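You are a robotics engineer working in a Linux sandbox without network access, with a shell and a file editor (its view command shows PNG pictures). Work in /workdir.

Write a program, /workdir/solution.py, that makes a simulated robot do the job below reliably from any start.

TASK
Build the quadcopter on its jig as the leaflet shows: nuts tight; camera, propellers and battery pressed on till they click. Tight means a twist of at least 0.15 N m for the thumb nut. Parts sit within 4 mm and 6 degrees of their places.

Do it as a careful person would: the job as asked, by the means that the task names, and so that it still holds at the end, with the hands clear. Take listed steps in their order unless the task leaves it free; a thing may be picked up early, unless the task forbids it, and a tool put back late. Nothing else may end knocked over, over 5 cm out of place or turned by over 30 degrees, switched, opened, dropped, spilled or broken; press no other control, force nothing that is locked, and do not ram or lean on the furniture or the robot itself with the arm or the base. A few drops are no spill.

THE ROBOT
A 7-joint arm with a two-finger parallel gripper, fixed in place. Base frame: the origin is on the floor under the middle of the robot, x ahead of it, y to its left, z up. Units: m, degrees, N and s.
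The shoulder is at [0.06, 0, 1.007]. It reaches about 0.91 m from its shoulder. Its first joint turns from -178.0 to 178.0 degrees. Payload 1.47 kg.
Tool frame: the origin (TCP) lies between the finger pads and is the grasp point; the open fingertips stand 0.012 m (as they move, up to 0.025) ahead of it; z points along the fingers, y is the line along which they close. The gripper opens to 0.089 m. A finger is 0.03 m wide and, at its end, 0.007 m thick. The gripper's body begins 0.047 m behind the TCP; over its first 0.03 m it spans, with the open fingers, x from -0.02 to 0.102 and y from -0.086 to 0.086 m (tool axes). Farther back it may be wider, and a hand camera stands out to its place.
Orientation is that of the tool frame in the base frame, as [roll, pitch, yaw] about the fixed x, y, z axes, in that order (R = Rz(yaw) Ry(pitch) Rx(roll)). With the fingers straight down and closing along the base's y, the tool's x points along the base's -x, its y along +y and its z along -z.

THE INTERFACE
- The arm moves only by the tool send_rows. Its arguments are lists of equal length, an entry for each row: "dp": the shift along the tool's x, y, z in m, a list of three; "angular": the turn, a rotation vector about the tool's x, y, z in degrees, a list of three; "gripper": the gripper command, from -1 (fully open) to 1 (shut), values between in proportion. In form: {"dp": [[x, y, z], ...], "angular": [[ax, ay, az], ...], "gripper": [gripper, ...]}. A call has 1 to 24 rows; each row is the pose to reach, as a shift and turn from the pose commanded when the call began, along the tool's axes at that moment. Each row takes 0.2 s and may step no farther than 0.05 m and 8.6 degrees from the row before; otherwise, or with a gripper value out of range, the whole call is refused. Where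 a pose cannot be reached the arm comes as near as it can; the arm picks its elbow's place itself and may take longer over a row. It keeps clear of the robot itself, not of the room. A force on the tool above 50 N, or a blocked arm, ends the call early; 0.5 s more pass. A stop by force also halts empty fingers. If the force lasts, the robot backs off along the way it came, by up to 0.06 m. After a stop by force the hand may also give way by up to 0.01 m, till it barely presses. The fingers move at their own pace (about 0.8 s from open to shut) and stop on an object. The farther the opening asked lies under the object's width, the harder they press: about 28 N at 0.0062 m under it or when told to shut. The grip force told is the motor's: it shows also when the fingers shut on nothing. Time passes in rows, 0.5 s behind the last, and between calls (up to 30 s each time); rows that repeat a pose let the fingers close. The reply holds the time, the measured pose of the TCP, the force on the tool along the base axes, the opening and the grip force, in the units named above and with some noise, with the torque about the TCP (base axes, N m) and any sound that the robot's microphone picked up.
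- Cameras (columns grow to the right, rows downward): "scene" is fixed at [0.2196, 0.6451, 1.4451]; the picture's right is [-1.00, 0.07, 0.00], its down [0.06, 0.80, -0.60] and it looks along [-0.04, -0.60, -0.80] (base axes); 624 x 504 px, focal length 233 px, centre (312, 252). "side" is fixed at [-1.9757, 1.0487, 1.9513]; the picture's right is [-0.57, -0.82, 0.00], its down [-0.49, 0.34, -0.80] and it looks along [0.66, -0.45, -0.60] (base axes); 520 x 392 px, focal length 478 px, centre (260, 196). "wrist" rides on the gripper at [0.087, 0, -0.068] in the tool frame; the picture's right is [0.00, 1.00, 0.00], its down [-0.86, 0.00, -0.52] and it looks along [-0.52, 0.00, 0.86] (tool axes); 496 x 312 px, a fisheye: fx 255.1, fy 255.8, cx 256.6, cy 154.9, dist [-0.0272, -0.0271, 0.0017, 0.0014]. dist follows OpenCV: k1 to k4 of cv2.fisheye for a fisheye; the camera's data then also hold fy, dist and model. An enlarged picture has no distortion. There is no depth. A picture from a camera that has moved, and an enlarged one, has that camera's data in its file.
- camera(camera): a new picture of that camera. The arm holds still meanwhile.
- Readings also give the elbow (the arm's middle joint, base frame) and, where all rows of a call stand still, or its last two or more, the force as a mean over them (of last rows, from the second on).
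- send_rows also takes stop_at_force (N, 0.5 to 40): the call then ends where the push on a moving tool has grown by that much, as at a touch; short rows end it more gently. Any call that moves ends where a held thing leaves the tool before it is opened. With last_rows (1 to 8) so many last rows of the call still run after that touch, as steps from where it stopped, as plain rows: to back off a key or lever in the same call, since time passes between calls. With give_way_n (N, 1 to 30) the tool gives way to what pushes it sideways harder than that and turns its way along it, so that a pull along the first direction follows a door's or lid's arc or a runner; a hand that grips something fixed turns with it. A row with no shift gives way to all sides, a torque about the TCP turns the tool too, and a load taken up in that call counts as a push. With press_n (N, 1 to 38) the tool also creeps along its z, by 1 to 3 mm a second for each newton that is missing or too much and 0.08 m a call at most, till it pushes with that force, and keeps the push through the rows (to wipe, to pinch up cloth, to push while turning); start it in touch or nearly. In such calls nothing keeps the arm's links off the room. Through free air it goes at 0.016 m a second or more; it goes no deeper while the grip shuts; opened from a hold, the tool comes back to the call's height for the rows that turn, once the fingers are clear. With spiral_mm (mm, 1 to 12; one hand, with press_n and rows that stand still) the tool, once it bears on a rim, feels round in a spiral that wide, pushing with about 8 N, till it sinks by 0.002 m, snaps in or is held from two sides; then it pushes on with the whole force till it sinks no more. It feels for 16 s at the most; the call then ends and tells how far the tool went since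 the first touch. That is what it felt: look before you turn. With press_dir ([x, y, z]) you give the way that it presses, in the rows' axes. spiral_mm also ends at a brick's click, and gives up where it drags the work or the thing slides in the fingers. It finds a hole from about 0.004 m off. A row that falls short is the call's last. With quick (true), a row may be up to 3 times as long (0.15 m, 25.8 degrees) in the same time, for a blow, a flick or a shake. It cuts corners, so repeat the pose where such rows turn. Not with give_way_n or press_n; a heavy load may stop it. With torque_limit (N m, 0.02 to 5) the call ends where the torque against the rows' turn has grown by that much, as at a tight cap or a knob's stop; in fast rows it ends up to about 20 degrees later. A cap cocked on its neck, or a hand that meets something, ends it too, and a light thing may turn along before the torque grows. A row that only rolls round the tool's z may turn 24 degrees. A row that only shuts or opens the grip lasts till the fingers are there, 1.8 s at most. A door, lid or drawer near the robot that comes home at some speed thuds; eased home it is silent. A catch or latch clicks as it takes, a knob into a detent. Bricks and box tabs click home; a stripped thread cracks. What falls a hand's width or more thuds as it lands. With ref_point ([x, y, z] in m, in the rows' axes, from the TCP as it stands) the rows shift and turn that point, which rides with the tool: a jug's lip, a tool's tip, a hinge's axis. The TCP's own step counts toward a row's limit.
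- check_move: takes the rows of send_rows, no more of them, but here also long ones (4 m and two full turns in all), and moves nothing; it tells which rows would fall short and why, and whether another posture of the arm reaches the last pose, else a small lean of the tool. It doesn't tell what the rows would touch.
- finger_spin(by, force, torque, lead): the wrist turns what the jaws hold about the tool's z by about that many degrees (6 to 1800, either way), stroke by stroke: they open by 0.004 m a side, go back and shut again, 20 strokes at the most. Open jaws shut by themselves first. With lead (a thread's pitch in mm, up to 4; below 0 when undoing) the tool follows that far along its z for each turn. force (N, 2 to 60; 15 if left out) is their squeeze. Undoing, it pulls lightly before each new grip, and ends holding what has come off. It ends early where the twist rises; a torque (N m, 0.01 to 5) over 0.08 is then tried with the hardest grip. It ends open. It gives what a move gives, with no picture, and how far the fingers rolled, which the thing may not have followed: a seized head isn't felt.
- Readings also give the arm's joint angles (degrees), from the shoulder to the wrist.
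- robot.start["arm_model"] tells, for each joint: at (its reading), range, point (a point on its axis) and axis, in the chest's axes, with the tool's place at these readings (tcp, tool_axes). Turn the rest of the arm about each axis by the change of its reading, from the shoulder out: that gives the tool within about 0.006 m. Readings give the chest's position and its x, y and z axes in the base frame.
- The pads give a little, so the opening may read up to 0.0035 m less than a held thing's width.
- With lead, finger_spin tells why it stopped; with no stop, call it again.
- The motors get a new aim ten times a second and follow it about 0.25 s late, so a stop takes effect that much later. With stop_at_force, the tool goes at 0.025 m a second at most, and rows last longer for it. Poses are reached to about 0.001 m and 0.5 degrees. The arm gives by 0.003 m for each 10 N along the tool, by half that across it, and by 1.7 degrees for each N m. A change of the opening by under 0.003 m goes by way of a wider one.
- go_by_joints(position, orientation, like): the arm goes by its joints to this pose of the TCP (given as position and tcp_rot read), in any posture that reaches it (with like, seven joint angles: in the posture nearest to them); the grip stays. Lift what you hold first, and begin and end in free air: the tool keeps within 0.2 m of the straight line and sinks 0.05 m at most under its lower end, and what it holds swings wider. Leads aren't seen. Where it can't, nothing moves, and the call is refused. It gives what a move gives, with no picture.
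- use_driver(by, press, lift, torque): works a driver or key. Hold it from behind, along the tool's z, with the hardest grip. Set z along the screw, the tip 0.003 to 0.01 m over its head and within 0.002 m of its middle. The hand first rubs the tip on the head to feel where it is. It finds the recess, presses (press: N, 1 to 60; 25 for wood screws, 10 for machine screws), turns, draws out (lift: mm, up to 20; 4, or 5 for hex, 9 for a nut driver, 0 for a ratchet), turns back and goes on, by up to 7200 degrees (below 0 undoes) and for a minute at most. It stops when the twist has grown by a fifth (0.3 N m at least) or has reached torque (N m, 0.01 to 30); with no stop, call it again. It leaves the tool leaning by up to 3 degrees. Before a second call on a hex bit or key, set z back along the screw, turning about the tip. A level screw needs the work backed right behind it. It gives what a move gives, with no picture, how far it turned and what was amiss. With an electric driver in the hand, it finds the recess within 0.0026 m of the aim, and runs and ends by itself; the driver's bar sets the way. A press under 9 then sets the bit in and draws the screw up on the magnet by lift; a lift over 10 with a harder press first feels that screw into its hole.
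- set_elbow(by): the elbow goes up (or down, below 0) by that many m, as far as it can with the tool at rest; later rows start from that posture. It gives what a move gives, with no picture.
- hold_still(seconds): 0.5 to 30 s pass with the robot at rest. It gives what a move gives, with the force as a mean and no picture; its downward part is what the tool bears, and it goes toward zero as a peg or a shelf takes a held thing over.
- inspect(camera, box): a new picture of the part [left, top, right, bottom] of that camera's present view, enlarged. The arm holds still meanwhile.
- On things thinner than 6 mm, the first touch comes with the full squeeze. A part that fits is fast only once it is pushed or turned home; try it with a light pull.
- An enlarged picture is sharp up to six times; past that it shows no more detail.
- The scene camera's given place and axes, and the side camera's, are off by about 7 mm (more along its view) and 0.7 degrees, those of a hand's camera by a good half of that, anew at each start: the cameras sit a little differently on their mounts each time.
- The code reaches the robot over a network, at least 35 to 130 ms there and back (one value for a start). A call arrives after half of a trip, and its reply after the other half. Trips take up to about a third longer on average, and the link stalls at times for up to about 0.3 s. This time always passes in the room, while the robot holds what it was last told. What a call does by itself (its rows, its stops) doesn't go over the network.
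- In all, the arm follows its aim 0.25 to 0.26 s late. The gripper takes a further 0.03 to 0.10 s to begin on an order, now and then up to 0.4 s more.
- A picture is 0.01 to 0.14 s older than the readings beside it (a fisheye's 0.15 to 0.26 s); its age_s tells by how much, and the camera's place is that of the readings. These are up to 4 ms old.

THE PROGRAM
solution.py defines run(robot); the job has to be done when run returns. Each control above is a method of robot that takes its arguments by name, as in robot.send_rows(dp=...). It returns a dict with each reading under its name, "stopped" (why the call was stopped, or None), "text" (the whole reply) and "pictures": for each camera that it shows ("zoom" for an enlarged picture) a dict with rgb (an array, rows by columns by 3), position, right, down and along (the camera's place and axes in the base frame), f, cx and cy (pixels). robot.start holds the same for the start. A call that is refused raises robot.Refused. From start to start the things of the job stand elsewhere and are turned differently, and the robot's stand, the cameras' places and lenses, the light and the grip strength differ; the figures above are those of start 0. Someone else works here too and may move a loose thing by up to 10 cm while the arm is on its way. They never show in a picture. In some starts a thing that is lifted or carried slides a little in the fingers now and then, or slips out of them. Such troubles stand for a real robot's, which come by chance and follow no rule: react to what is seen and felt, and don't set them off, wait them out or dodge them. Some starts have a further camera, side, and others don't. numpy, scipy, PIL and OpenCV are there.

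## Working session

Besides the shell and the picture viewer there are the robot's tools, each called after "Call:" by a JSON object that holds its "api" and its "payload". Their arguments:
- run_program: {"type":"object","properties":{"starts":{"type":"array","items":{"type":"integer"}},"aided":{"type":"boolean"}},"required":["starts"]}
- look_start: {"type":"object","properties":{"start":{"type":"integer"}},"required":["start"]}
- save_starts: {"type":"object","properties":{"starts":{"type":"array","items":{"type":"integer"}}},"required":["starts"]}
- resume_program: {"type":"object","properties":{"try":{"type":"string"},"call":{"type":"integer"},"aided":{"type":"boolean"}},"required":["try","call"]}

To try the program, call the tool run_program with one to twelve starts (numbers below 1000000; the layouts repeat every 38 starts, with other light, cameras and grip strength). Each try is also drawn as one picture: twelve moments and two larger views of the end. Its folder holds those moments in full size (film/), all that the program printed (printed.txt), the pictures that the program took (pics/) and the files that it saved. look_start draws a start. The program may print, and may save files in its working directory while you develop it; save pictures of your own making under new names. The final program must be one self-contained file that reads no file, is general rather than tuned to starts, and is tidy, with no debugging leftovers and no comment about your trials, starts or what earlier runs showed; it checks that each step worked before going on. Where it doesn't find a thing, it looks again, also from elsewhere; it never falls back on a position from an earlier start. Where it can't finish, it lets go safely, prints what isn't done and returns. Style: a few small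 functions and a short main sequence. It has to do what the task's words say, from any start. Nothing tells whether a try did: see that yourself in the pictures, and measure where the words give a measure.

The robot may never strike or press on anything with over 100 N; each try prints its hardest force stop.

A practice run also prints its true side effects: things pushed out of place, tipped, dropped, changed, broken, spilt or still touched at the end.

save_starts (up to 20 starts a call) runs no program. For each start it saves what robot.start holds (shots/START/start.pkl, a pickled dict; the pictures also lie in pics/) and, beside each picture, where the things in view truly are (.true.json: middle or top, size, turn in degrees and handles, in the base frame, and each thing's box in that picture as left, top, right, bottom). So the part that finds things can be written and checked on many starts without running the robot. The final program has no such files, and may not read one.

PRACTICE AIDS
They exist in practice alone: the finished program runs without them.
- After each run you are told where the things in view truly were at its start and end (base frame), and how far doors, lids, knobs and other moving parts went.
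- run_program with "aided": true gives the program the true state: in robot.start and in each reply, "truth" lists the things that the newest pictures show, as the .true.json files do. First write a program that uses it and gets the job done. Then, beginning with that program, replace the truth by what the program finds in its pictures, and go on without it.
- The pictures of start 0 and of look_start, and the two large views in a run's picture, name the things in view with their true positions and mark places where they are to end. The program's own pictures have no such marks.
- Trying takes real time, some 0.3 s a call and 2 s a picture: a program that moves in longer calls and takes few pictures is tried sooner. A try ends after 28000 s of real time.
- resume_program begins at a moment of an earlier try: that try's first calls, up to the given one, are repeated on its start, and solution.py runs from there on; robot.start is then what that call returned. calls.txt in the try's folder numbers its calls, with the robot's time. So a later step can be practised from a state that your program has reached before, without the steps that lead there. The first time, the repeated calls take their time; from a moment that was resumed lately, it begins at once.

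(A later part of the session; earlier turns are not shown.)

```bash
cd /workdir && cat src/c_arm.py src/f_grips.py
```

```text
# ---------------------------------------------------------------- the arm and the room it has

SHOULDER = np.array([60.0, 0.0, 1007.0])
HAND_CAMERA = from_axes((0, 1, 0), (-0.856, 0, -0.517), (-0.517, 0, 0.856), (86.7, 0, -68.4))
FULL_OPEN = 89.0
NOTHING = np.zeros((0, 3))


class Trouble(Exception):
    """A step did not work out."""


def tip_reach(opening):
    """How far the fingertips stand ahead of the TCP; they swing on 55 mm links."""
    return np.sqrt(55 ** 2 - (opening / 2 - 9) ** 2) - 30


def finger_boxes(opening):
    """The fingers and their links as (x0, x1, y0, y1, z0, z1) in the tool frame."""
    y, z = opening / 2, tip_reach(opening)
    one = [(-16, 16, y, y + 7, z - 15, z), (-16, 16, y, y + 13, z - 43, z - 15),
           (-20, 20, y, y + 19, z - 55, z - 43), (-20, 20, y, y + 38, -77, z - 55)]
    return one + [(x0, x1, -y1, -y0, z0, z1) for x0, x1, y0, y1, z0, z1 in one]


BODY_BOXES = [(-22, 22, -60, 60, -77, -47), (-38, 38, -60, 60, -135, -77), (70, 103, -18, 18, -105, -55),
              (-70, -38, -22, 22, -135, -85), (-50, 50, -50, 50, -185, -135), (-75, 75, -75, 75, -300, -185)]


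def box_points(boxes, step):
    """Points on the leading faces and the long edges of boxes."""
    points = []
    for x0, x1, y0, y1, z0, z1 in boxes:
        def span(a, b, gap):
            return np.linspace(a, b, int((b - a) / gap) + 2)
        points += itertools.product(span(x0, x1, step), span(y0, y1, step), [z1])
        points += itertools.product((x0, x1), (y0, y1), span(z0, z1, 2 * step))
    return np.array(points)


@functools.lru_cache(64)
def finger_points(opening):
    boxes = finger_boxes(opening)
    return np.vstack([box_points(boxes[::4], 3.6), box_points(boxes[1::4] + boxes[2::4] + boxes[3::4], 8)])


BODY_POINTS = np.vstack([box_points(BODY_BOXES[:4], 14), box_points(BODY_BOXES[4:], 80)])


def finger_solids(opening):
    return [Solid("hand", list(itertools.product(b[:2], b[2:4], b[4:]))) for b in finger_boxes(opening)]


def posture(T):
    """For tool poses, with the elbow up: whether they can be reached, the arm's stretch and its last joint."""
    z = T[..., :3, 2]
    flange = T[..., :3, 3] - 246.8 * z - SHOULDER
    forearm = out = unit(flange * [1, 1, 0])
    for _ in range(4):
        ahead = unit(forearm - z * np.sum(forearm * z, -1, keepdims=True))
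        wrist = flange - 76 * ahead
        stretch = np.linalg.norm(wrist, axis=-1)
        bend = np.arccos(np.clip((351.2 ** 2 + stretch ** 2 - 297.7 ** 2) / (702.4 * stretch), -1, 1))
        rise = (np.arcsin(wrist[..., 2] / stretch) - bend - 0.2225)[..., None]
        forearm = unit(wrist * [1, 1, 0]) * np.cos(rise) + UP * np.sin(rise)
    roll = np.degrees(np.arctan2(-np.sum(ahead * T[..., :3, 1], -1), np.sum(ahead * T[..., :3, 0], -1)))
    fine = (stretch < 640) & (stretch > 150) & (np.sum(forearm * z, -1) < 0.975) & (np.sum(ahead * out, -1) > 0.2)
    return fine, stretch, roll


def pointing_down(heading, lean=(0, 0, 0)):
    """The tool turned so that its camera stands out toward heading, then leaned by a rotation vector."""
    return pose(turn=lean) @ pose(turn=np.multiply.outer(heading, UP)) @ FLIP


def heading_and_lean(T):
    axis = np.cross(-UP, T[:3, 2])
    lean = unit(axis) * math.degrees(math.atan2(np.linalg.norm(axis), -T[2, 2]))
    return bearing((pose(turn=-lean) @ T)[:3, 0]), lean


def between(A, B, step=45.0, extra_turn=0, turn_step=7.5):
    """Poses from A (left out) to B, near enough to each other to be rows."""
    (h0, lean0), (h1, lean1) = heading_and_lean(A), heading_and_lean(B)
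    turn = wrap(h1 - h0) + extra_turn
    count = max(np.linalg.norm(B[:3, 3] - A[:3, 3]) / step, math.hypot(turn, np.linalg.norm(lean1 - lean0)) / turn_step)
    t = np.linspace(0, 1, int(count) + 2)[1:]
    poses = pointing_down(h0 + turn * t, lean0 + np.outer(t, lean1 - lean0))
    return list(shifted(poses, A[:3, 3] + np.outer(t, B[:3, 3] - A[:3, 3])))


class Relief:
    """The height of whatever stands in the room, on a millimetre grid that starts at the frame's origin."""

    def __init__(self, frame, heights):
        self.frame, self.heights, self.into = frame, heights, inv(frame)

    def cells(self, local):
        index = (local[..., :2] + 0.5).astype(np.int32)
        return tuple(np.clip(index[..., k], 0, self.heights.shape[k] - 1) for k in (0, 1))

    def with_things(self, things):
        heights = self.heights.copy()
        for thing in things:
            for area, top in solid_tops(thing.shape, (self.into @ thing.T).tobytes(), heights.shape):
                np.maximum(heights[area], top, out=heights[area])
        return Relief(self.frame, heights)

    def widened(self, by):
        return Relief(self.frame, cv2.dilate(self.heights, cv2.getStructuringElement(cv2.MORPH_ELLIPSE, (2 * by + 1,) * 2)))

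    def under(self, points):
        return self.heights[self.cells(carry(self.into, points))] + self.frame[2, 3]

    def gap(self, poses, points):
        """The least height of the points over the relief, for each pose."""
        placed = carry((self.into @ poses).astype(np.float32), points.astype(np.float32))
        return (placed[..., 2] - self.heights[self.cells(placed)]).min(-1)


class Room:
    """A relief with a narrow and a wide margin, and the middle of the bench top."""

    def __init__(self, relief, middle):
        self.near, self.wide, self.middle = relief.widened(1), relief.widened(10), middle


@functools.lru_cache(96)
def solid_tops(shape, placement, size):
    """The grid area and the top surface of each of a shape's solids."""
    T, tops = np.frombuffer(placement).reshape(4, 4), []
    for solid in shape.solids:
        corners, planes = carry(T, solid.corners), solid.planes @ inv(T)
        low, high = (np.clip(c[:2], 0, size).astype(int) for c in (corners.min(0), corners.max(0) + 2))
        x, y = np.ogrid[low[0]:high[0], low[1]:high[1]]
        top, bottom = corners[:, 2].max(), corners[:, 2].min()
        for a, b, c, d in planes:
            level = (0.3 * math.hypot(a, b) - d - a * x - b * y) / (c if abs(c) > 1e-6 else 1e-6)
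            top, bottom = (np.minimum(top, level), bottom) if c > -1e-6 else (top, np.maximum(bottom, level))
        tops.append((np.s_[low[0]:high[0], low[1]:high[1]], np.where(top >= bottom, top, -999).astype(np.float32)))
    return tops


class Arm:
    """The robot's controls in millimetres and base-frame poses."""

    def __init__(self, robot):
        self.robot, self.lens = robot, robot.start["pictures"]["wrist"]
        self.grip, self.clicked = -1.0, False
        self.note(robot.start)
        self.mount = inv(self.T) @ camera_pose(self.lens)

    def note(self, reply, aim=None):
        """Take in a reply. Readings scatter about the commanded pose, so that is followed by a running average."""
        self.reply = reply
        self.T = pose(np.array(reply["position"]) * 1000,
                      Rotation.from_euler("xyz", reply["tcp_rot"], degrees=True).as_rotvec(degrees=True))
        self.opening, self.force = reply["opening"] * 1000, np.array(reply["ft_force"])
        self.swivel, self.wrist, self.twist = reply["joint angles"][0], reply["joint angles"][6], reply["moment"][2]
        for sound in re.findall("snap|click|pop", " ".join(re.findall("heard: (.*)", reply["text"]))):
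            self.clicked = sound != "pop"
        if aim is None or reply["stopped"] or distance(aim, self.T) > 2.5 or angle_between(aim, self.T) > 1.5:
            self.aim, self.doubt = self.T, 1.0
        elif aim is not self.aim:
            doubt = self.doubt + 0.08 + (distance(aim, self.aim) / 150) ** 2
            self.doubt, off = doubt / (1 + doubt), inv(aim) @ self.T
            self.aim = aim @ pose(self.doubt * off[:3, 3], min(self.doubt, 0.5) * turn_of(off))
        return reply["stopped"]

    def rows(self, poses, **options):
        """Send up to 24 poses as rows, and tell why the call stopped early, if it did."""
        steps = inv(self.aim) @ np.array(poses)
        reply = self.robot.send_rows(dp=(steps[:, :3, 3] / 1000).round(6).tolist(), angular=turn_of(steps).round(4).tolist(),
                                     gripper=[self.grip] * len(steps), **options)
        return self.note(reply, poses[-1])

    def relax(self):
        """Give way to what pushes and twists the tool, by as much as the arm is bent by it."""
        if np.linalg.norm(self.force) > 2:
            self.line(shifted(turned(self.aim, 1.7 * self.twist), self.force / (6.7, 6.7, 3.3)))

    def roll(self, by, step, **options):
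        """Turn about the fingers' axis, clockwise as seen along them."""
        angles = np.linspace(0, by, int(abs(by) / step) + 2)[1:]
        reply = self.robot.send_rows(dp=[[0, 0, 0]] * len(angles), angular=np.outer(angles, UP).round(3).tolist(),
                                     gripper=[self.grip] * len(angles), **options)
        return self.note(reply, None if options else self.aim @ at(yaw=by))

    def follow(self, poses, rest=0, **options):
        poses = list(poses) + [poses[-1]] * rest
        while poses:
            poses = between(self.aim, poses[0], 48)[:-1] + poses
            stopped = self.rows(poses[:22], **options)
            miss = distance(self.T, poses[:22][-1])
            poses = poses[22:]
            if stopped or miss > 15:
                return stopped or "out of reach"
        return None

    def line(self, T, step=45.0, rest=0, **options):
        return self.follow(between(self.aim, T, step), rest, **options)

    def creep(self, T, stages=3, **options):
        """Go to a near pose in several calls, each of which takes out some of what the arm is off by."""
        for left in range(stages, 0, -1):
            stopped = self.line(shifted(T, (self.aim - T)[:3, 3] * (left - 1) / left), step=4, **options)
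            if stopped:
                return stopped
        return None

    def aim_fingers(self, opening):
        self.grip = float(np.clip(1 - 2 * opening / FULL_OPEN, -1, 1))

    def fingers(self, opening):
        self.aim_fingers(opening)
        self.rows([self.aim] * 2)

    def route(self, goal, room, load=NOTHING, opening=None):
        """The lowest free way to the goal, drawing back toward the middle of the bench if need be: its rise and its rest,
        on which the fingers may go to a new opening. None without one."""
        fingers = [finger_points(round(width))[::2] for width in np.linspace(self.opening, opening or self.opening, 3)]
        before, after, points = (np.vstack([BODY_POINTS, load[::2], *some]) for some in (fingers[:1], fingers[2:], fingers))

        def raised(T, inward, height):
            T = shifted(T, (room.middle - T[:3, 3]) * [inward, inward, 0])
            return shifted(T, UP * max(0, room.middle[2] + height - carry(T, points)[:, 2].min()))

        for first, last in sorted(itertools.product((0, 0.15, 0.3, 0.6, 1), repeat=2), key=sum):
            for extra, height in itertools.product((0, -360, 360), (40, 55, 70, 90, 115)):
                A, B = raised(self.T, first, height), raised(goal, last, height)
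                rise, rest = between(self.T, A), between(A, B, 45, extra) + between(B, goal)
                fine, stretch, rolls = posture(np.array(rise + rest))
                rolls = np.unwrap(rolls, period=360)
                rolls += 360 * round((self.wrist - rolls[0]) / 360)
                if (np.abs(rolls).max() < max(186, abs(rolls[0]) + 3) and stretch.max() < 645
                        and (fine | (stretch > 600))[2:].all()
                        and room.wide.gap(np.array([A, *between(A, B, 12, extra, 3)]), points).min() > 8
                        and (not first or room.near.gap(np.array(between(self.T, A, 6)), before).min() > -1)
                        and (not last or room.near.gap(np.array(between(B, goal, 6)), after).min() > -1)):
                    return rise, rest
        return None

    def travel(self, goal, room, load=NOTHING, opening=None):
        """Go to the goal over whatever is in the way; the fingers change their opening only once they are clear."""
        if abs(self.swivel) > (160 if len(load) else 135):
            self.line(shifted(self.T, 110 * UP))
            self.unfold(shifted(pointing_down(bearing(room.middle - SHOULDER)), room.middle + 330 * UP))
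        way = self.route(goal, room, load, opening)
        if not way:
            raise Trouble("there is no free way for the arm")
        rise, rest = way
        if opening:
            if abs(opening - self.opening) > 3 and distance(rise[-1], self.T) > 2:
                self.follow(rise)
            self.aim_fingers(opening)
            rise = rise[-1:]
        stopped = self.follow(rise + rest, rest=2)
        if stopped:
            raise Trouble(f"the arm did not get to its goal: {stopped}")
        elbow, wrist = np.array(self.reply["elbow"]) * 1000 - SHOULDER, carry(self.T, (0, 0, -247)) - SHOULDER
        if abs(np.cross(unit(wrist * [1, 1, 0]), elbow)[2]) > 110 and abs(posture(self.T)[2]) < 165:
            self.note(self.robot.set_elbow(by=0.3))
            self.line(goal, rest=2)

    def unfold(self, goal):
        """Go to a goal high over the bench, and take the posture with the elbow up there."""
        self.line(shifted(self.T, goal[:3, 3] - self.T[:3, 3]))
        like = [bearing(goal[:3, 3] - SHOULDER), -15, 0, 115, 0, 75, posture(goal)[2]]
        self.note(self.robot.go_by_joints(position=(goal[:3, 3] / 1000).tolist(), like=np.array(like).tolist(),
                                          orientation=Rotation.from_matrix(goal[:3, :3]).as_euler("xyz", degrees=True).tolist()))
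        self.line(goal, rest=2)

    def picture(self, points):
        """An enlarged picture from the hand camera that takes in these points, as far as it sees them."""
        seen = carry(inv(self.T @ self.mount), points)
        seen = seen[:, :2] / np.maximum(seen[:, 2:], 10)
        middle, half = (seen.min(0) + seen.max(0)) / 2, np.ptp(seen, axis=0).max() / 2
        lens = self.lens
        matrix = np.array([[lens["f"], 0, lens["cx"]], [0, lens["fy"], lens["cy"]], [0, 0, 1]])
        corners = middle + half * np.array([[[-1, -1], [-1, 1], [1, -1], [1, 1.0]]])
        u, v = cv2.fisheye.distortPoints(corners, matrix, np.array(lens["dist"]))[0].T
        rows, columns = lens["rgb"].shape[:2]
        box = np.clip([u[:2].max(), v[::2].max(), u[2:].min() + 1, v[1::2].min() + 1], 0, [columns, rows] * 2)
        return self.robot.inspect(camera="wrist", box=[int(b) for b in box])["pictures"]["zoom"]


# ---------------------------------------------------------------- choosing a grip

PITCHES = (0, *[s * p for p in (6, 12, 20, 28, 36, 45, 55, 68, 80, 90, 112, 126, 132, 145) for s in SIGNS])
ROLLS = (0, -7, 7, -15, 15, -25, 25)
PLAY = 4.0

# The tool's pose and the faces' in the part's frame, those faces, the part's goal, and how far above it the fingers let go.
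Grip = namedtuple("Grip", "G frame faces goal drop merit")


def hand_gap(room, poses, width):
    """How far the hand stays over the room, with its fingers shut on this width or opened a little wider."""
    points = np.vstack([finger_points(width), finger_points(width + 2 * PLAY)])
    return np.minimum(room.near.gap(poses, points), room.wide.gap(poses, BODY_POINTS) - 4)


def ease(poses):
    """What it costs the arm to take these tool poses; infinite where it cannot."""
    fine, stretch, roll = posture(poses)
    cost = np.maximum(stretch - 600, 0) / 100 + np.maximum(np.abs(roll) - 150, 0) / 100 + tilt_of(poses @ FLIP) / 120
    return np.where(fine & (np.abs(roll) < 169) & (poses[..., 2, 2] < -0.4), cost, np.inf)


def hold_on(faces, local):
    """How firmly the pads hold two faces, for tool poses in their frame; far below zero if they miss."""
    x, z = np.meshgrid(np.linspace(-0.5, 0.5, int(faces.length / 2) + 2) * faces.length,
                       np.linspace(-0.5, 0.5, int(faces.height / 1.5) + 2) * faces.height)
    merits = []
    for side in SIGNS:
        spots = carry(inv(local), np.column_stack([x.ravel(), np.full(x.size, side * faces.width / 2), z.ravel()]))
        inside = np.minimum(tip_reach(faces.width) - spots[..., 2], 15 - np.abs(spots[..., 0]))
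        bite, area = inside.max(1), np.clip(inside - 0.5, 0, 1).mean(1) * faces.length * faces.height
        merits.append(np.where(bite > 1.9, 0.5 * np.log(np.clip(bite, 1, 7)) + 0.1 * np.log(np.clip(area, 1, 40)), -9))
    return np.minimum(*merits)


@functools.cache
def grip_table(kind, faces):
    """Tool poses on two faces, as deep as the part's own shape allows: the faces' frames, the poses in them, merits."""
    sides = (0, -5, 5, -9, 9, -12.5, 12.5) if faces.length < 10 else (0,)
    heading, pitch, roll, side = np.array(list(itertools.product(faces.headings, PITCHES, ROLLS, sides)), float).T
    frames = pose(faces.middle, np.outer(heading, UP))
    depth = min(faces.height / 2 + faces.past, 11) - tip_reach(faces.width)
    local = (FLIP @ pose(turn=np.outer(pitch, (0, 1, 0))) @ pose(turn=np.outer(roll, (1, 0, 0)))
             @ pose(np.outer(side, (1, 0, 0)) + UP * depth))
    back = np.zeros(len(local), np.float32)
    for chunk in np.array_split(np.arange(len(local)), len(local) // 500 + 1):
        x, y, z = np.moveaxis(carry(inv(frames[chunk] @ local[chunk]), kind.shape.skin), -1, 0)
        slack = 0.8 + np.abs(np.sin(np.radians(roll[chunk, None]))) * faces.height / 2
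        fingers = (np.abs(x) < 17) & (np.abs(y) > faces.width / 2 + slack) & (np.abs(y) < faces.width / 2 + PLAY + 13)
        limits = np.where(fingers, tip_reach(faces.width) + 1, np.where((np.abs(x) < 26) & (np.abs(y) < 64), -43, -70))
        back[chunk] = np.maximum((limits - z).max(1), 0)
    local = local @ pose(-np.outer(back, UP))
    merit = faces.merit - np.abs(pitch) / 100 - np.abs(roll) / 30 - np.abs(side) / 30
    usable = hold_on(faces, local) > 0
    return frames[usable], local[usable], merit[usable]


def backed_off(local, tools, room, width, spare=0.0):
    """The grips drawn back along the fingers till the hand is free of the room, and the gaps that are left."""
    for _ in range(2):
        back = np.clip(-hand_gap(room, tools, width) - spare, 0, 30) / -tools[:, 2, 2]
        local, tools = local @ pose(-np.outer(back, UP)), tools @ pose(-np.outer(back, UP))
    return local, hand_gap(room, tools, width)


def suits(step, G):
    """Which tool poses, in the part's frame, can do this step: level ones, in line with what has to be pushed."""
    spot, within = step.near
    upright = G[..., 2, 2] < {"screw": -0.999, "click": -0.92, None: -0.5}[step.fix]
    return upright & (np.abs(G[..., 2, 1]) < 0.01) & (np.linalg.norm(carry(G, (0, 0, 20))[..., :2] - (spot, 0), axis=-1) < within)


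def best_grip_on(faces, thing, goals, costs, room, step):
    """The best grip on these faces that takes the thing to one of the goals."""
    frames, local, merit = grip_table(thing.kind, faces)
    merit = merit - ease(thing.T @ frames @ local) + RANDOM.random(len(merit)) * 0.2 * max(thing.tries - 1, 0)
    keep, most = np.flatnonzero(np.isfinite(merit) & (step is None or suits(step, frames @ local))), step.drop if step else 1
    keep = keep[np.argsort(-merit[keep])[:3000]]
    if not len(keep):
        return None
    frames, local, merit = frames[keep], local[keep], merit[keep]
    local, gap = backed_off(local, thing.T @ frames @ local, room, faces.width)
    hold = np.where(gap > -0.5, hold_on(faces, local), -9)
    keep = np.flatnonzero(hold > 0)
    pairs = (merit + hold)[keep, None] - costs - ease(goals @ (frames @ local)[keep, None])
    order = np.argsort(-pairs.ravel())[:min(np.isfinite(pairs).sum(), 6000)]
    for start in range(0, len(order), 600):
        k, goal = np.unravel_index(order[start:start + 600], pairs.shape)
        rest, k = pairs[k, goal] - hold[keep[k]], keep[k]
        final, gap = backed_off(local[k], goals[goal] @ frames[k] @ local[k], room, faces.width, most)
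        drop, firm = np.maximum(-gap, 0), hold_on(faces, final)
        tools = thing.T @ frames[k] @ final
        free = np.min([hand_gap(room, tools @ at(z=-back), faces.width) for back in (0, 8, 20)], 0) > -0.5
        total = np.where(free & (drop < most + 0.5) & (firm > 0), rest + firm - drop / 25, -np.inf)
        best = np.argmax(total)
        if np.isfinite(total[best]):
            frame = frames[k[best]]
            return Grip(frame @ final[best], frame, faces, goals[goal[best]], min(drop[best], most), total[best])
    return None


def best_grip(thing, goals, costs, room, step=None):
    grips = [best_grip_on(faces, thing, goals, costs, room, step) for faces in thing.kind.faces]
    return max(filter(None, grips), key=lambda grip: grip.merit, default=None)


def ways_to_lie(thing):
    """Sets of poses over the origin in which the thing may be let go, the best set first: upright, on a side that
    brings it nearer to upright, or as it lies. Each may also have a lean from which the thing rights itself."""
    kind = thing.kind
    leans = pose(turn=[*[(s * kind.rights * share, 0, 0) for s in SIGNS for share in (0.6, 1)],
                       *[(0, s * min(kind.rights, 15), 0) for s in SIGNS]])
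    for rest in np.eye(4), *[R for R in kind.rests if 60 < tilt_of(R) < tilt_of(thing.T) - 30], thing.T:
        for ways in rest[None], leans @ rest:
            lowest = carry(ways, kind.shape.corners)[..., 2].min(1)
            yield shifted(ways, -carry(ways, kind.shape.middle) * [1, 1, 0] - np.outer(lowest, UP))


def parking_places(thing, scene, ways, count=24):
    """Poses for the thing to lie in these ways on free places within easy reach, and what each costs."""
    relief, others = scene.relief(thing), scene.bare.with_things([t for t in scene.loose() if t is not thing])
    high, low = relief.widened(13), Relief(relief.frame, cv2.erode(relief.heights, np.ones((11, 11))))
    taken = Relief(relief.frame, others.widened(13).heights + scene.no_parking.heights + scene.clear.widened(25).heights
                   + (high.heights > 8.5) + (low.heights < -1))
    spots, _ = grid_points(relief.frame, GRID[1], 12)
    reach = np.linalg.norm((spots - SHOULDER)[:, :2], axis=1)
    spots = spots[(reach > 300) & (reach < 640) & (np.abs(carry(inv(scene.jig.T), spots)[:, 1]) < 380)
                  & (taken.under(spots) < scene.table + 0.5)]
    poses = (pose(spots)[:, None] @ pose(turn=np.outer(np.arange(0, 360, 30), UP))).reshape(-1, 4, 4)
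    points = carry(poses, carry(ways[0], thing.shape.skin[::max(len(thing.shape.skin) // 60, 1)]) * [1, 1, 0])
    free = taken.under(points).max(1) < scene.table + 0.5
    poses, points = poses[free], points[free]
    poses[:, 2, 3] = relief.under(points).max(1)
    costs = (np.linalg.norm(poses[:, :3, 3] - thing.middle, axis=1) / 1000 + RANDOM.random(len(poses)) * 0.1
             + np.abs(np.linalg.norm((poses[:, :3, 3] - SHOULDER)[:, :2], axis=1) - 470) / 1000
             + 0.3 * (relief.widened(24).under(points).max(1) > poses[:, 2, 3] + 7)
             + (high.under(points).max(1) - low.under(points).min(1) > 1))
    best = np.argsort(costs)[:count]
    return (poses[best, None] @ ways).reshape(-1, 4, 4), (costs[best, None] + tilt_of(ways) / 35).ravel()


def parking_grip(thing, scene, *without):
    """The best grip that takes the thing to a parking place, were these other things not there."""
    room = scene.room(thing, *without)
    grips = (best_grip(thing, *parking_places(thing, scene, ways), room) for ways in ways_to_lie(thing))
    return next(filter(None, grips), None)


def best_shove(thing, scene):
    """A pose beside the thing for the shut fingers, and their way from there that shoves it over free ground, at best
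    toward easier reach; None without one."""
    room, crowded, tips = scene.room(thing), scene.room(), finger_points(0)
    course, heading, lean, back = np.array(list(itertools.product(ALL_ROUND, ALL_ROUND[::2], (0, 15, 30, 45), (20, 32, 48, 70)))).T
    ways = pose(turn=np.outer(course, UP))[:, :3, 0]
    tools = pointing_down(heading, np.outer(lean, unit(np.cross(thing.middle - SHOULDER, UP))))
    tools = shifted(tools, thing.middle - ways * back[:, None] - tools[:, :3, 2] * tip_reach(0))
    costs = (ease(tools) + ease(shifted(tools, 66 * ways)) + RANDOM.random(len(tools)) * 0.3
             + np.abs(np.linalg.norm((thing.middle + 50 * ways - SHOULDER)[:, :2], axis=1) - 470) / 50)
    for k in np.argsort(costs)[:np.isfinite(costs).sum()]:
        steps = np.outer(range(0, 67, 11), ways[k])
        if (room.near.gap(pose(steps[2:]) @ thing.T, thing.shape.skin).min() < -2.5
                or scene.clear.under(thing.middle + steps[-1]) > scene.table + 1):
            continue
        path = pose(steps) @ tools[k]
        path = shifted(path, (1.2 - room.near.gap(path, tips).min()) * UP)
        if (crowded.near.gap(path[2], tips) < -1.2 and hand_gap(crowded, path[0], 0) > -1
                and hand_gap(room, path, 0).min() > -1 and np.isfinite(ease(path)).all()):
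            return path[0], steps[-1]
    return None
```

```bash
cd /workdir && cat src/e_bench.py; cat tmp/lg; ls runs/018_start12 runs/018_start12/pics; cat runs/018_start12/out.txt | cut -c1-200 | head -50
```

```text
# ---------------------------------------------------------------- what lies on the bench

LEVEL = (20, 20, 20, 0.01, 0.01, 20)
FLAT = (20, 20, 0.3, 0.01, 0.01, 20)
SEATED = (2, 2, 0.8, 0.1, 0.1, 3)
FREE = (5, 5, 3, 8, 8, 20)
CLEAR_FIT, FAIR_FIT, POOR_FIT = 0.77, 0.64, 0.52
GRID = at(-520, -800), (900, 1400)


def on_plane(view, pixels, height):
    rays = view.rays(pixels)
    return view.eye + rays * ((height - view.eye[2]) / np.minimum(rays[:, 2], -0.05))[:, None]


def grid_points(frame, size, step):
    x, y = np.mgrid[0:size[0]:step, 0:size[1]:step]
    return carry(frame, np.column_stack([x.ravel(), y.ravel(), np.zeros(x.size)])), x.shape


def find_jig(view):
    """The jig's likeliest pose in one picture of the bench, and its score."""
    planes = view.unexplained([])
    pixels = key_pixels(JIG, planes)
    if len(pixels) < 20:
        return None, 0

    def anywhere_below_the_shoulder(spots):
        return SHOULDER[2] - RANDOM.uniform(220, 320, len(spots))

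    poses = [T for _, T in best_guesses(JIG, view, planes, pixels, anywhere_below_the_shoulder, 40000)]
    poses += [T @ at(16, 0, 0, 180) for T in poses]
    score = functools.partial(likeness, JIG.shape, view=view, planes=planes)
    return max((climb(score, T, JIG.shape.middle, view.eye, 5, (4, 0, 0, 0.6), 14) for T in poses), key=lambda r: r[1])


def find_cards(views, jig):
    """The cards that lie on both sides of the jig: their rectangles best part tan from bench top."""
    best = {}
    for yaw in range(-15, 16, 3):
        frame = jig @ at(z=-2, yaw=yaw) @ at(-350, -550)
        points, size = grid_points(frame, (700, 1100), 3)
        tan, count = np.zeros((2, len(points)), np.float32)
        for view in views:
            cells, shown = view.cells(view.project(points)), view.shows(points)
            tan += shown * (view.planes[COLOURS.index("tan")][cells] / 255 - view.planes[COLOURS.index("table")][cells] / 255)
            count += shown
        for kind, side in itertools.product(CARDS, SIGNS):
            inside = np.pad(np.ones(((kind.shape.high - kind.shape.low)[:2] / 3).round().astype(int), np.float32), 5)
            template = (2 * inside - 1) * (1 - cv2.erode(inside, np.ones((15, 15))))
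            fits = cv2.matchTemplate((tan / np.maximum(count, 1)).reshape(size), template, cv2.TM_CCORR)
            fits *= side * np.linspace(-1, 1, fits.shape[1]) > 0
            x, y = 3 * (np.unravel_index(fits.argmax(), fits.shape) + (np.array(template.shape) - 1) / 2)
            found = fits.max() / np.abs(template).sum(), kind, frame @ at(x, y, -6)
            best[kind, side] = max(best.get((kind, side), found), found, key=lambda b: b[0])
    pair = max(([best[key] for key in zip(CARDS, sides)] for sides in (SIGNS, SIGNS[::-1])), key=lambda p: p[0][0] + p[1][0])
    return [Thing(kind, refine(kind.shape, T, views, FLAT)[0], loose=False) for fit, kind, T in pair if fit > 0.4]


def table_mask(views, frame, things):
    """Which cells of a 2 mm grid show bare bench top, which mostly card, and which may be hidden by known things."""
    points, size = grid_points(frame, GRID[1], 2)
    bare, covered = np.zeros((2, len(points)), bool)
    tan = np.zeros(len(points))
    for view in views:
        cells, shown = view.cells(view.project(points)), view.shows(points)
        table = (view.planes[COLOURS.index("table")] > 100).astype(np.uint8)
        bare |= shown & (cv2.morphologyEx(table, cv2.MORPH_OPEN, np.ones((3, 3)))[cells] > 0)
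        tan += shown * (view.planes[COLOURS.index("tan")][cells] - 128.0)
        for thing in things:
            if view.shows(thing.skin).any():
                covered |= shown & view.mask(thing.shape.solids, thing.T, 3)[cells]
    _, labels, stats, _ = cv2.connectedComponentsWithStats(bare.reshape(size).astype(np.uint8))
    return np.isin(labels, 1 + np.flatnonzero(stats[1:, 4] > 300)), tan.reshape(size) > 0, covered.reshape(size)


def surroundings(views, jig, things):
    """The bench top, a wall just past its edges but for the front one, and all else that stands on it, as a relief."""
    frame = jig @ at(z=-8) @ GRID[0]
    bare, tan, covered = table_mask(views, frame, things)
    outline = cv2.approxPolyDP(cv2.convexHull(cv2.findNonZero(bare.astype(np.uint8))), 2, True)
    top = cv2.fillConvexPoly(np.zeros(bare.shape, np.uint8), outline, 1) > 0
    strange = cv2.morphologyEx((top & ~bare & ~covered).astype(np.uint8), cv2.MORPH_OPEN, np.ones((4, 4)))
    upright = cv2.morphologyEx(strange, cv2.MORPH_OPEN, cv2.getStructuringElement(cv2.MORPH_ELLIPSE, (45, 45)))
    upright = cv2.dilate(upright, np.ones((35, 35))) * strange
    foreign = cv2.morphologyEx((tan & ~covered).astype(np.uint8), cv2.MORPH_OPEN, np.ones((7, 7)))
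    foreign = cv2.morphologyEx(foreign, cv2.MORPH_CLOSE, np.ones((21, 21))) * strange
    heights = 30 * strange + 10 * foreign + np.minimum(5 * np.cumsum(upright[::-1], 0)[::-1], 290) * upright
    last = np.flatnonzero(top.sum(1) > 0.8 * top.sum(1).max())[-1]
    front = (np.arange(len(top))[:, None] > last) & top[last]
    skirting = cv2.dilate(top.astype(np.uint8), np.ones((15, 15))) > 0
    heights = np.where(top, heights, np.where(front | skirting, -200, 1500)).astype(np.float32)
    return Relief(frame, cv2.resize(heights, GRID[1][::-1], interpolation=cv2.INTER_NEAREST))


class Scene:
    """The fixtures and parts that have been found, and the room around them."""

    def __init__(self, jig, views):
        self.jig = Thing(JIG, jig, loose=False)
        self.things = [self.jig, *find_cards(views, jig)]
        self.table = jig[2, 3] - 8
        self.chart(views)

    def chart(self, views):
        self.backdrop = surroundings(views, self.jig.T, self.things)
        standing = self.backdrop.heights > 35
        self.clear = Relief(self.backdrop.frame, cv2.erode(standing.astype(np.float32), np.ones((21, 21))) * 999
                            + (cv2.dilate(self.backdrop.heights, np.ones((41, 41))) < -100) * np.float32(999))
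        self.bare = Relief(self.backdrop.frame, np.zeros_like(self.backdrop.heights))
        self.reserve()

    def reserve(self):
        """Chart where the quadcopter will stand, with room for the fingers, and where no part is to be parked."""
        self.finished = [Thing(step.kind, self.jig.T @ ON_JIG @ step.seat, loose=False) for step in STEPS]
        self.workplace = self.bare.with_things(self.finished).widened(18)
        self.no_parking = self.workplace.widened(16)

    def loose(self, kind=None):
        return [t for t in self.things if t.loose and kind in (None, t.kind)]

    def missing(self, kind):
        return sum(step.kind is kind for step in STEPS) - sum(t.kind is kind for t in self.things)

    def relief(self, *without):
        return self.backdrop.with_things([t for t in self.things if t not in without])

    def ground(self):
        """What a loose part can lie on, without the pins and a little short of the edges."""
        ground = self.bare.with_things([t for t in self.things if not t.loose])
        return Relief(ground.frame, cv2.erode(ground.heights, np.ones((7, 7))))

    def room(self, *without):
        return Room(self.relief(*without), carry(self.jig.T, (20, 0, -8)))

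    def forget_clutter(self):
        """Drop the small unexplained spots from the chart: they are loose parts, or their shadows."""
        heights = self.backdrop.heights
        large = cv2.dilate((heights > 35).astype(np.uint8), np.ones((61, 61))) > 0
        heights[(heights == 30) & ~large] = 0

    def avoid(self, points):
        """Keep away from here when parking: something is there that has not been seen."""
        self.no_parking.heights[self.no_parking.cells(carry(self.no_parking.into, points))] = 999
        self.no_parking = self.no_parking.widened(2)

    def in_the_way(self):
        """The loose parts that lie where the quadcopter or the fingers around it will be, the highest first."""
        things = [t for t in self.loose() if self.workplace.under(t.skin).max() > self.table + 1]
        return sorted(things, key=lambda t: -t.skin[:, 2].mean())

    def neighbours(self, thing, within=40):
        """The other loose parts near this one, the nearest first."""
        gaps = {t: cKDTree(t.skin[:, :2]).query(thing.skin[:, :2])[0].min() for t in self.loose() if t is not thing}
        return sorted((t for t in gaps if gaps[t] < within), key=gaps.get)

    def lying_on(self, thing):
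        """A loose part that lies across this one, if there is any."""
        own = self.bare.with_things([thing]).heights
        for other in self.neighbours(thing, 8):
            theirs = self.bare.with_things([other]).heights
            both = (own > 0) & (theirs > 0)
            if both.sum() > 12 and np.median((theirs - own)[both]) > 0:
                return other
        return None

    def burden(self, thing):
        """How awkward the thing is to get at."""
        return (50 * bool(self.lying_on(thing)) + 10 * len(self.neighbours(thing, 12)) + tilt_of(thing.T)
                + 60 * thing.tries - 300 * (thing in self.in_the_way()))

    def confirm(self, thing, views, view):
        """Whether a last view from close by still shows the thing in its place; if so, it is measured with that view too."""
        T, found = refine(thing.shape, thing.T, [view], (1, 1, 1, 1, 1, 1), self.around(thing), reaches=(8, 5, 3))
        if found < 0.35 or thing.kind.apart(T, thing.T) > 2.5:
            return False
        thing.T, _ = refine(thing.shape, thing.T, [view, *views], FREE, self.around(thing), reaches=(5, 3, 2))
        return True

    def seated(self, thing, views, within=2.4):
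        """Whether the views show the thing lying flat in the seat where it is thought to be; if so, it is measured there."""
        fit = functools.partial(refine, thing.shape, views=views, others=self.around(thing))
        T, found = fit(thing.T, spread=SEATED, reaches=(10, 7, 5, 3, 2))
        rival = max(fit(shifted(thing.T, lift * UP), spread=FREE)[1] for lift in (0, 4))
        self.check = T, found, rival
        if found < max(0.45, rival - 0.12) or thing.kind.apart(T, thing.T) > within:
            return False
        thing.T = shifted(T, (thing.T - T)[:3, 3] * UP)
        return True

    def around(self, thing):
        """What may hide a part of this thing."""
        return [(t.shape.solids, t.T) for t in self.things if t is not thing and t.kind not in CARDS
                and np.linalg.norm(t.middle - thing.middle) < t.shape.radius + thing.shape.radius + 20]

    def settle(self, thing, views, planes, ground, size):
        """Move the thing to where it fits the views best, and tell how well it fits there."""
        kind, points = thing.kind, thing.shape.skin[::max(len(thing.shape.skin) // 120, 1)]

        def looks(poses):
            return np.mean([likeness(kind.shape, poses, view, planes[view]) for view in views], 0)

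        def odds(poses):
            gap = ground.gap(poses, points)
            sunk, afloat = np.clip(-gap - 1, 0, 6), np.maximum(gap - 1, 0)
            return -kind.unrest(poses) - (0.035 if len(views) > 1 else 0.012) * sunk - 0.003 * afloat

        if size:
            thing.T, _ = climb(lambda T: looks(T) + odds(T), thing.T, kind.shape.middle, views[0].eye, size, (2, 3, 3, 2), 11)
        thing.T, found = refine(kind.shape, thing.T, views, FREE, self.around(thing))
        if len(kind.twins) > 2 and 20 < tilt_of(thing.T) < 160:
            thing.T = thing.T @ at(yaw=bearing(thing.T[2]) - 90)
        fits = np.array([looks(thing.T[None])[0], found])
        fit = (np.sum(fits - 0.7 * np.maximum(fits - (0.85, 0.75), 0)) + odds(thing.T[None])[0]) / 1.6
        if len(views) == 1:
            sight = views[0].eye - thing.middle
            thing.T = shifted(thing.T, sight / sight[2] * np.clip(-ground.gap(thing.T, points) - 0.5, 0, 6))
        return fit

    @staticmethod
    def views_of(thing, views, least=0.0):
        """Up to three of the views that show the most of this thing."""
        shares = np.array([view.shows(thing.skin).mean() for view in views])
        ranks = shares - [0.02 * np.linalg.norm((thing.middle - view.eye)[:2]) / 100 for view in views]
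        return [views[k] for k in np.argsort(-ranks)[:3] if shares[k] >= max(0.8 * shares.max(), least)]

    def search(self, kind, views, ground, least_area=25):
        """The likeliest thing of this kind in what the views leave unexplained, and how well it fits."""
        planes, guessed = {view: view.unexplained(self.things) for view in views}, []
        for view in views:
            scale = (view.eye[2] - self.table) / view.f
            pixels = key_pixels(kind, planes[view], 2 * (kind.shape.radius / scale) ** 2)
            spots = on_plane(view, pixels, self.table + 8)
            off = [np.linalg.norm((spots - v.eye)[:, :2], axis=1) + 999 * ~v.shows(spots) for v in views]
            screened = np.max([self.clear.under(on_plane(view, pixels, self.table + z)) for z in (8, 60, 120)], 0)
            pixels = pixels[(np.argmin(off, 0) == views.index(view)) & (screened < self.table + 1)]
            area = len(pixels) * scale ** 2
            if area > least_area:
                count = int(np.clip(area * 8, 4000, 30000))
                guessed += best_guesses(kind, view, planes[view], pixels, ground.under, count)
        best = None, 0
        for score, T in sorted(guessed, key=lambda g: -g[0])[:7]:
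            if score > max(0.3, best[1] - 0.3):
                for other in kind.alike:
                    thing = Thing(kind, T @ other)
                    fit = self.settle(thing, self.views_of(thing, views), planes, ground, 3)
                    best = max(best, (thing, fit), key=lambda b: b[1])
        return best

    def measure(self, thing, views, ground, afresh):
        """Fit a loose part to the views anew, or forget it if they show that it has gone."""
        self.things.remove(thing)
        planes = {view: view.unexplained(self.things) for view in views}
        trials = [Thing(thing.kind, thing.T) for _ in range(2)]
        fits = [(self.settle(t, views, planes, ground, size), t) for t, size in zip(trials, (0, 3))]
        if afresh:
            other, fit = self.search(thing.kind, views, ground)
            fits += [(fit - 0.002 * np.linalg.norm(other.middle - thing.middle), other)] if other else []
        fit, best = max(fits, key=lambda f: f[0])
        if fit > POOR_FIT:
            thing.T, thing.fit = best.T, fit
            self.things.append(thing)

    def discover(self, kind, views, ground, bar):
        """Note one more thing of this kind if the views show it; with none missing, one out of view was moved here."""
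        unseen = [t for t in self.loose(kind) if not self.views_of(t, views, 0.75)]
        if not self.missing(kind) and not (unseen and kind.key in HUES and bar == CLEAR_FIT):
            return False
        thing, fit = self.search(kind, views, ground, 25 if self.missing(kind) else 70)
        if fit < bar:
            return False
        if not self.missing(kind):
            moved = min(unseen, key=lambda t: distance(t.T, thing.T))
            if np.linalg.norm(moved.middle - thing.middle) > 130 or self.no_parking.under(thing.middle) > self.table + 1:
                return False
            self.things.remove(moved)
        thing.fit = fit
        self.things.append(thing)
        return True

    def update(self, views, afresh=None, bars=(CLEAR_FIT, FAIR_FIT)):
        """Measure the loose parts in these views, and look for further ones, the plain cases first."""
        ground = self.ground()
        for thing in sorted(self.loose(), key=lambda t: t is afresh) if views else ():
            seeing = self.views_of(thing, views, 0.5 if thing is afresh else 0.75)
            if seeing:
                self.measure(thing, seeing, ground, thing is afresh)
        for bar, kind in itertools.product(bars, SEARCH_ORDER) if views else ():
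            for _ in range(2):
                if not self.discover(kind, views, ground, bar):
                    break

#!/bin/bash
grep -v '^ *[0-9]* *[0-9.]*   \. ' /workdir/runs/$1/out.txt | cut -c1-${2:-170}
runs/018_start12:
calls.txt
film
film.png
out.txt
p002.pkl
p004.pkl
p006.pkl
p008.pkl
p010.pkl
p012.pkl
p014.pkl
p016.pkl
p018.pkl
p020.pkl
p022.pkl
p024.pkl
p026.pkl
p028.pkl
p030.pkl
p032.pkl
p034.pkl
p036.pkl
pics
printed.txt
solution.py

runs/018_start12/pics:
000_scene.json
000_scene.png
000_side.json
000_side.png
000_wrist.json
000_wrist.png
001_scene.json
001_scene.png
006_zoom.json
006_zoom.png
010_scene.json
010_scene.png
015_zoom.json
015_zoom.png
019_scene.json
019_scene.png
024_zoom.json
024_zoom.png
027_scene.json
027_scene.png
031_zoom.json
031_zoom.png
035_scene.json
035_scene.png
039_zoom.json
039_zoom.png
043_scene.json
043_scene.png
047_zoom.json
047_zoom.png
051_scene.json
051_scene.png
056_zoom.json
056_zoom.png
060_scene.json
060_scene.png
065_zoom.json
065_zoom.png
068_scene.json
068_scene.png
072_zoom.json
072_zoom.png
076_scene.json
076_scene.png
080_zoom.json
080_zoom.png
084_scene.json
084_scene.png
088_zoom.json
088_zoom.png
092_scene.json
092_scene.png
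096_zoom.json
096_zoom.png
100_scene.json
100_scene.png
104_zoom.json
104_zoom.png
108_scene.json
108_scene.png
112_zoom.json
112_zoom.png
116_scene.json
116_scene.png
120_zoom.json
120_zoom.png
124_scene.json
124_scene.png
128_zoom.json
128_zoom.png
131_scene.json
131_scene.png
135_zoom.json
135_zoom.png
139_scene.json
139_scene.png
143_zoom.json
143_zoom.png
   2    2.6   . send_rows 6 {} z1125.9 j56,10,-131 F [0.5, -0.5, -0.1] M [0.03, -0.01, 0.0] o88.9 g0  
   3    6.2   . go_by_joi 0  z1125.5 j52,-13,8 F [-1.0, -0.1, -0.9] M [-0.02, 0.01, 0.01] o88.9 g0  
   4    7.4   . send_rows 3 {} z1125.3 j53,-13,8 F [0.1, -0.3, -0.1] M [0.03, 0.04, 0.0] o88.9 g0  
   4    7.4 UNFOLD [71.4, -3.7, 3.4, 115.0, 0.2, 68.7, -105.3] [52.6, -12.8, -1.3, 114.9, -4.1, 50.1, 7.9]
   6    9.0   . send_rows 2 {} z1124.8 j52,-28,8 F [-0.7, 0.2, -0.1] M [-0.03, 0.0, -0.04] o88.9 g0  
   7   13.6   . send_rows 20 {} z1125.2 j32,-6,134 F [0.0, -0.2, 0.8] M [0.0, 0.0, 0.01] o88.9 g0  
   9   15.7   . send_rows 2 {} z1124.9 j34,10,138 F [-0.3, -0.4, -0.3] M [-0.01, 0.0, 0.01] o88.9 g0  
  10   19.7   . go_by_joi 0  z1123.9 j47,-13,7 F [0.7, 0.3, 0.3] M [-0.03, 0.01, 0.02] o88.9 g0  
  11   20.9   . send_rows 3 {} z1123.0 j47,-13,7 F [-0.4, -0.6, 0.4] M [-0.03, -0.03, 0.01] o88.9 g0  
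  11   20.9 UNFOLD [31.6, -6.0, 17.1, 97.2, 1.8, 88.6, 133.9] [47.4, -12.9, 3.5, 115.5, -3.0, 49.6, 7.2]
  13   22.6   . send_rows 2 {} z1125.6 j50,-28,7 F [0.2, -0.3, -0.2] M [-0.03, -0.01, 0.02] o88.9 g0  
  14   26.0   . send_rows 14 {} z1123.0 j37,-6,85 F [-1.3, 0.1, -1.4] M [-0.02, 0.04, 0.02] o88.9 g0  
  16   27.7   . send_rows 2 {} z1126.1 j38,11,87 F [1.6, -0.3, 0.0] M [-0.01, -0.01, 0.02] o88.9 g0  
  17   30.0   . go_by_joi 0  z1124.9 j49,-13,7 F [0.2, 0.9, -0.1] M [0.0, 0.02, 0.03] o88.9 g0  
  18   31.1   . send_rows 3 {} z1124.7 j49,-13,7 F [0.3, 1.2, 1.3] M [0.0, -0.03, -0.02] o88.9 g0  
  18   31.1 UNFOLD [37.0, -6.0, 12.2, 97.8, 1.1, 88.4, 84.6] [48.8, -12.8, 2.1, 115.1, -3.3, 49.8, 7.4]
  20   32.4   . send_rows 1 {} z1124.7 j49,-13,7 F [0.0, -0.6, -0.2] M [-0.01, 0.0, 0.0] o88.9 g0  
  21   34.5   . send_rows 8 {} z1125.4 j48,11,35 F [0.3, 0.3, -0.2] M [0.02, 0.01, 0.03] o88.9 g0  
  23   35.8   . send_rows 1 {} z1126.8 j48,10,35 F [0.3, 0.0, -0.3] M [0.0, 0.0, 0.0] o88.9 g0  
  24   37.4   . go_by_joi 0  z1126.5 j47,-13,7 F [0.8, 0.2, -0.1] M [-0.01, 0.01, -0.06] o88.9 g0  
  25   38.6   . send_rows 3 {} z1126.7 j47,-13,8 F [0.0, -0.2, -0.1] M [0.03, -0.01, -0.02] o88.9 g0  
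  25   38.6 UNFOLD [47.5, 10.7, 3.0, 77.6, -0.3, 92.1, 35.0] [47.3, -13.1, 3.6, 115.0, -2.7, 50.1, 7.5]
  27   39.7   . send_rows 1 {} z1126.6 j47,-13,7 F [1.5, 0.1, -0.5] M [0.0, 0.03, -0.01] o88.9 g0  
  28   41.7   . send_rows 7 {} z1126.5 j48,10,-15 F [0.2, -0.5, -0.4] M [-0.02, 0.01, -0.02] o88.9 g0  
  30   43.0   . send_rows 1 {} z1127.9 j48,10,-15 F [0.4, 0.0, 1.1] M [-0.03, 0.0, -0.04] o88.9 g0  
  31   44.6   . go_by_joi 0  z1127.3 j47,-13,7 F [0.0, 0.1, -0.5] M [-0.03, -0.02, 0.01] o88.9 g0  
  32   45.8   . send_rows 3 {} z1127.7 j47,-13,8 F [0.4, 0.0, -0.1] M [0.0, 0.02, 0.04] o88.9 g0  
  32   45.8 UNFOLD [47.5, 10.4, 3.1, 77.8, -0.7, 91.9, -14.7] [47.0, -12.8, 3.8, 114.7, -2.7, 50.2, 7.5]
  34   46.9   . send_rows 1 {} z1127.7 j47,-13,8 F [-0.7, -0.2, 0.5] M [0.02, -0.01, 0.02] o88.9 g0  
  35   50.1   . send_rows 13 {} z1128.0 j47,10,-65 F [0.0, -0.4, -0.4] M [-0.02, -0.04, 0.0] o88.9 g0  
  37   51.2   . send_rows 1 {} z1126.9 j47,10,-65 F [0.0, 0.2, 0.1] M [0.02, -0.01, 0.02] o88.9 g0  
  38   53.4   . go_by_joi 0  z1127.3 j46,-13,7 F [0.0, -0.7, 0.3] M [-0.01, -0.01, 0.04] o88.9 g0  
  39   54.5   . send_rows 3 {} z1127.2 j46,-13,7 F [-0.9, 0.1, -0.9] M [0.0, 0.01, -0.01] o88.9 g0  
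  39   54.5 UNFOLD [47.4, 10.4, 3.2, 77.6, -0.5, 92.1, -64.8] [45.8, -12.8, 5.0, 114.6, -2.4, 50.4, 6.6]
  41   55.7   . send_rows 1 {} z1127.4 j46,-13,7 F [0.8, -0.2, 0.2] M [0.01, 0.02, -0.01] o88.9 g0  
  42   60.1   . send_rows 19 {} z1127.3 j47,10,-115 F [0.4, -0.1, -0.6] M [-0.03, -0.02, 0.03] o88.9 g0  
  42   60.1 !! the jig was not found
  44   61.3   . send_rows 1 {} z1126.1 j46,10,-115 F [0.4, -0.7, -0.1] M [0.0, 0.0, -0.01] o88.9 g0  
  45   64.5   . go_by_joi 0  z1126.1 j49,-13,7 F [-0.1, -0.9, 0.0] M [0.02, 0.0, 0.0] o88.9 g0  
  46   65.6   . send_rows 3 {} z1125.4 j49,-13,7 F [-0.1, 0.0, 0.1] M [-0.01, 0.0, 0.01] o88.9 g0  
  46   65.6 UNFOLD [46.6, 10.1, 4.3, 78.3, -0.8, 91.5, -114.9] [48.9, -12.7, 2.0, 114.8, -2.8, 50.2, 7.1]
  48   67.2   . send_rows 2 {} z1124.5 j49,-28,6 F [-0.5, -0.3, 0.6] M [0.03, 0.01, 0.0] o88.9 g0  
  49   71.8   . send_rows 20 {} z1125.7 j28,-6,134 F [-0.4, -0.2, -0.2] M [0.0, 0.02, 0.01] o88.9 g0  
  51   73.5   . send_rows 2 {} z1124.6 j30,11,138 F [-0.1, 0.7, 1.0] M [0.03, -0.01, 0.01] o88.9 g0  
  52   76.8   . go_by_joi 0  z1122.8 j47,-13,7 F [0.1, 1.1, -0.8] M [-0.01, -0.01, 0.03] o88.9 g0  
  53   78.0   . send_rows 3 {} z1124.0 j46,-13,7 F [0.3, -0.2, 0.0] M [-0.03, 0.0, 0.03] o88.9 g0  
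  53   78.0 UNFOLD [28.0, -6.3, 20.4, 97.4, 2.3, 88.6, 133.8] [46.5, -12.9, 4.1, 115.3, -2.4, 49.7, 6.9]
  55   79.4   . send_rows 2 {} z1125.9 j50,-28,7 F [-0.5, -0.2, 0.2] M [0.0, 0.02, -0.03] o88.9 g0  
  56   82.8   . send_rows 14 {} z1124.3 j37,-6,84 F [0.3, 0.4, -0.2] M [0.0, 0.01, 0.0] o88.9 g0  
  58   84.3   . send_rows 2 {} z1125.2 j38,11,87 F [0.3, 0.6, -0.1] M [0.0, 0.02, 0.01] o88.9 g0  
```

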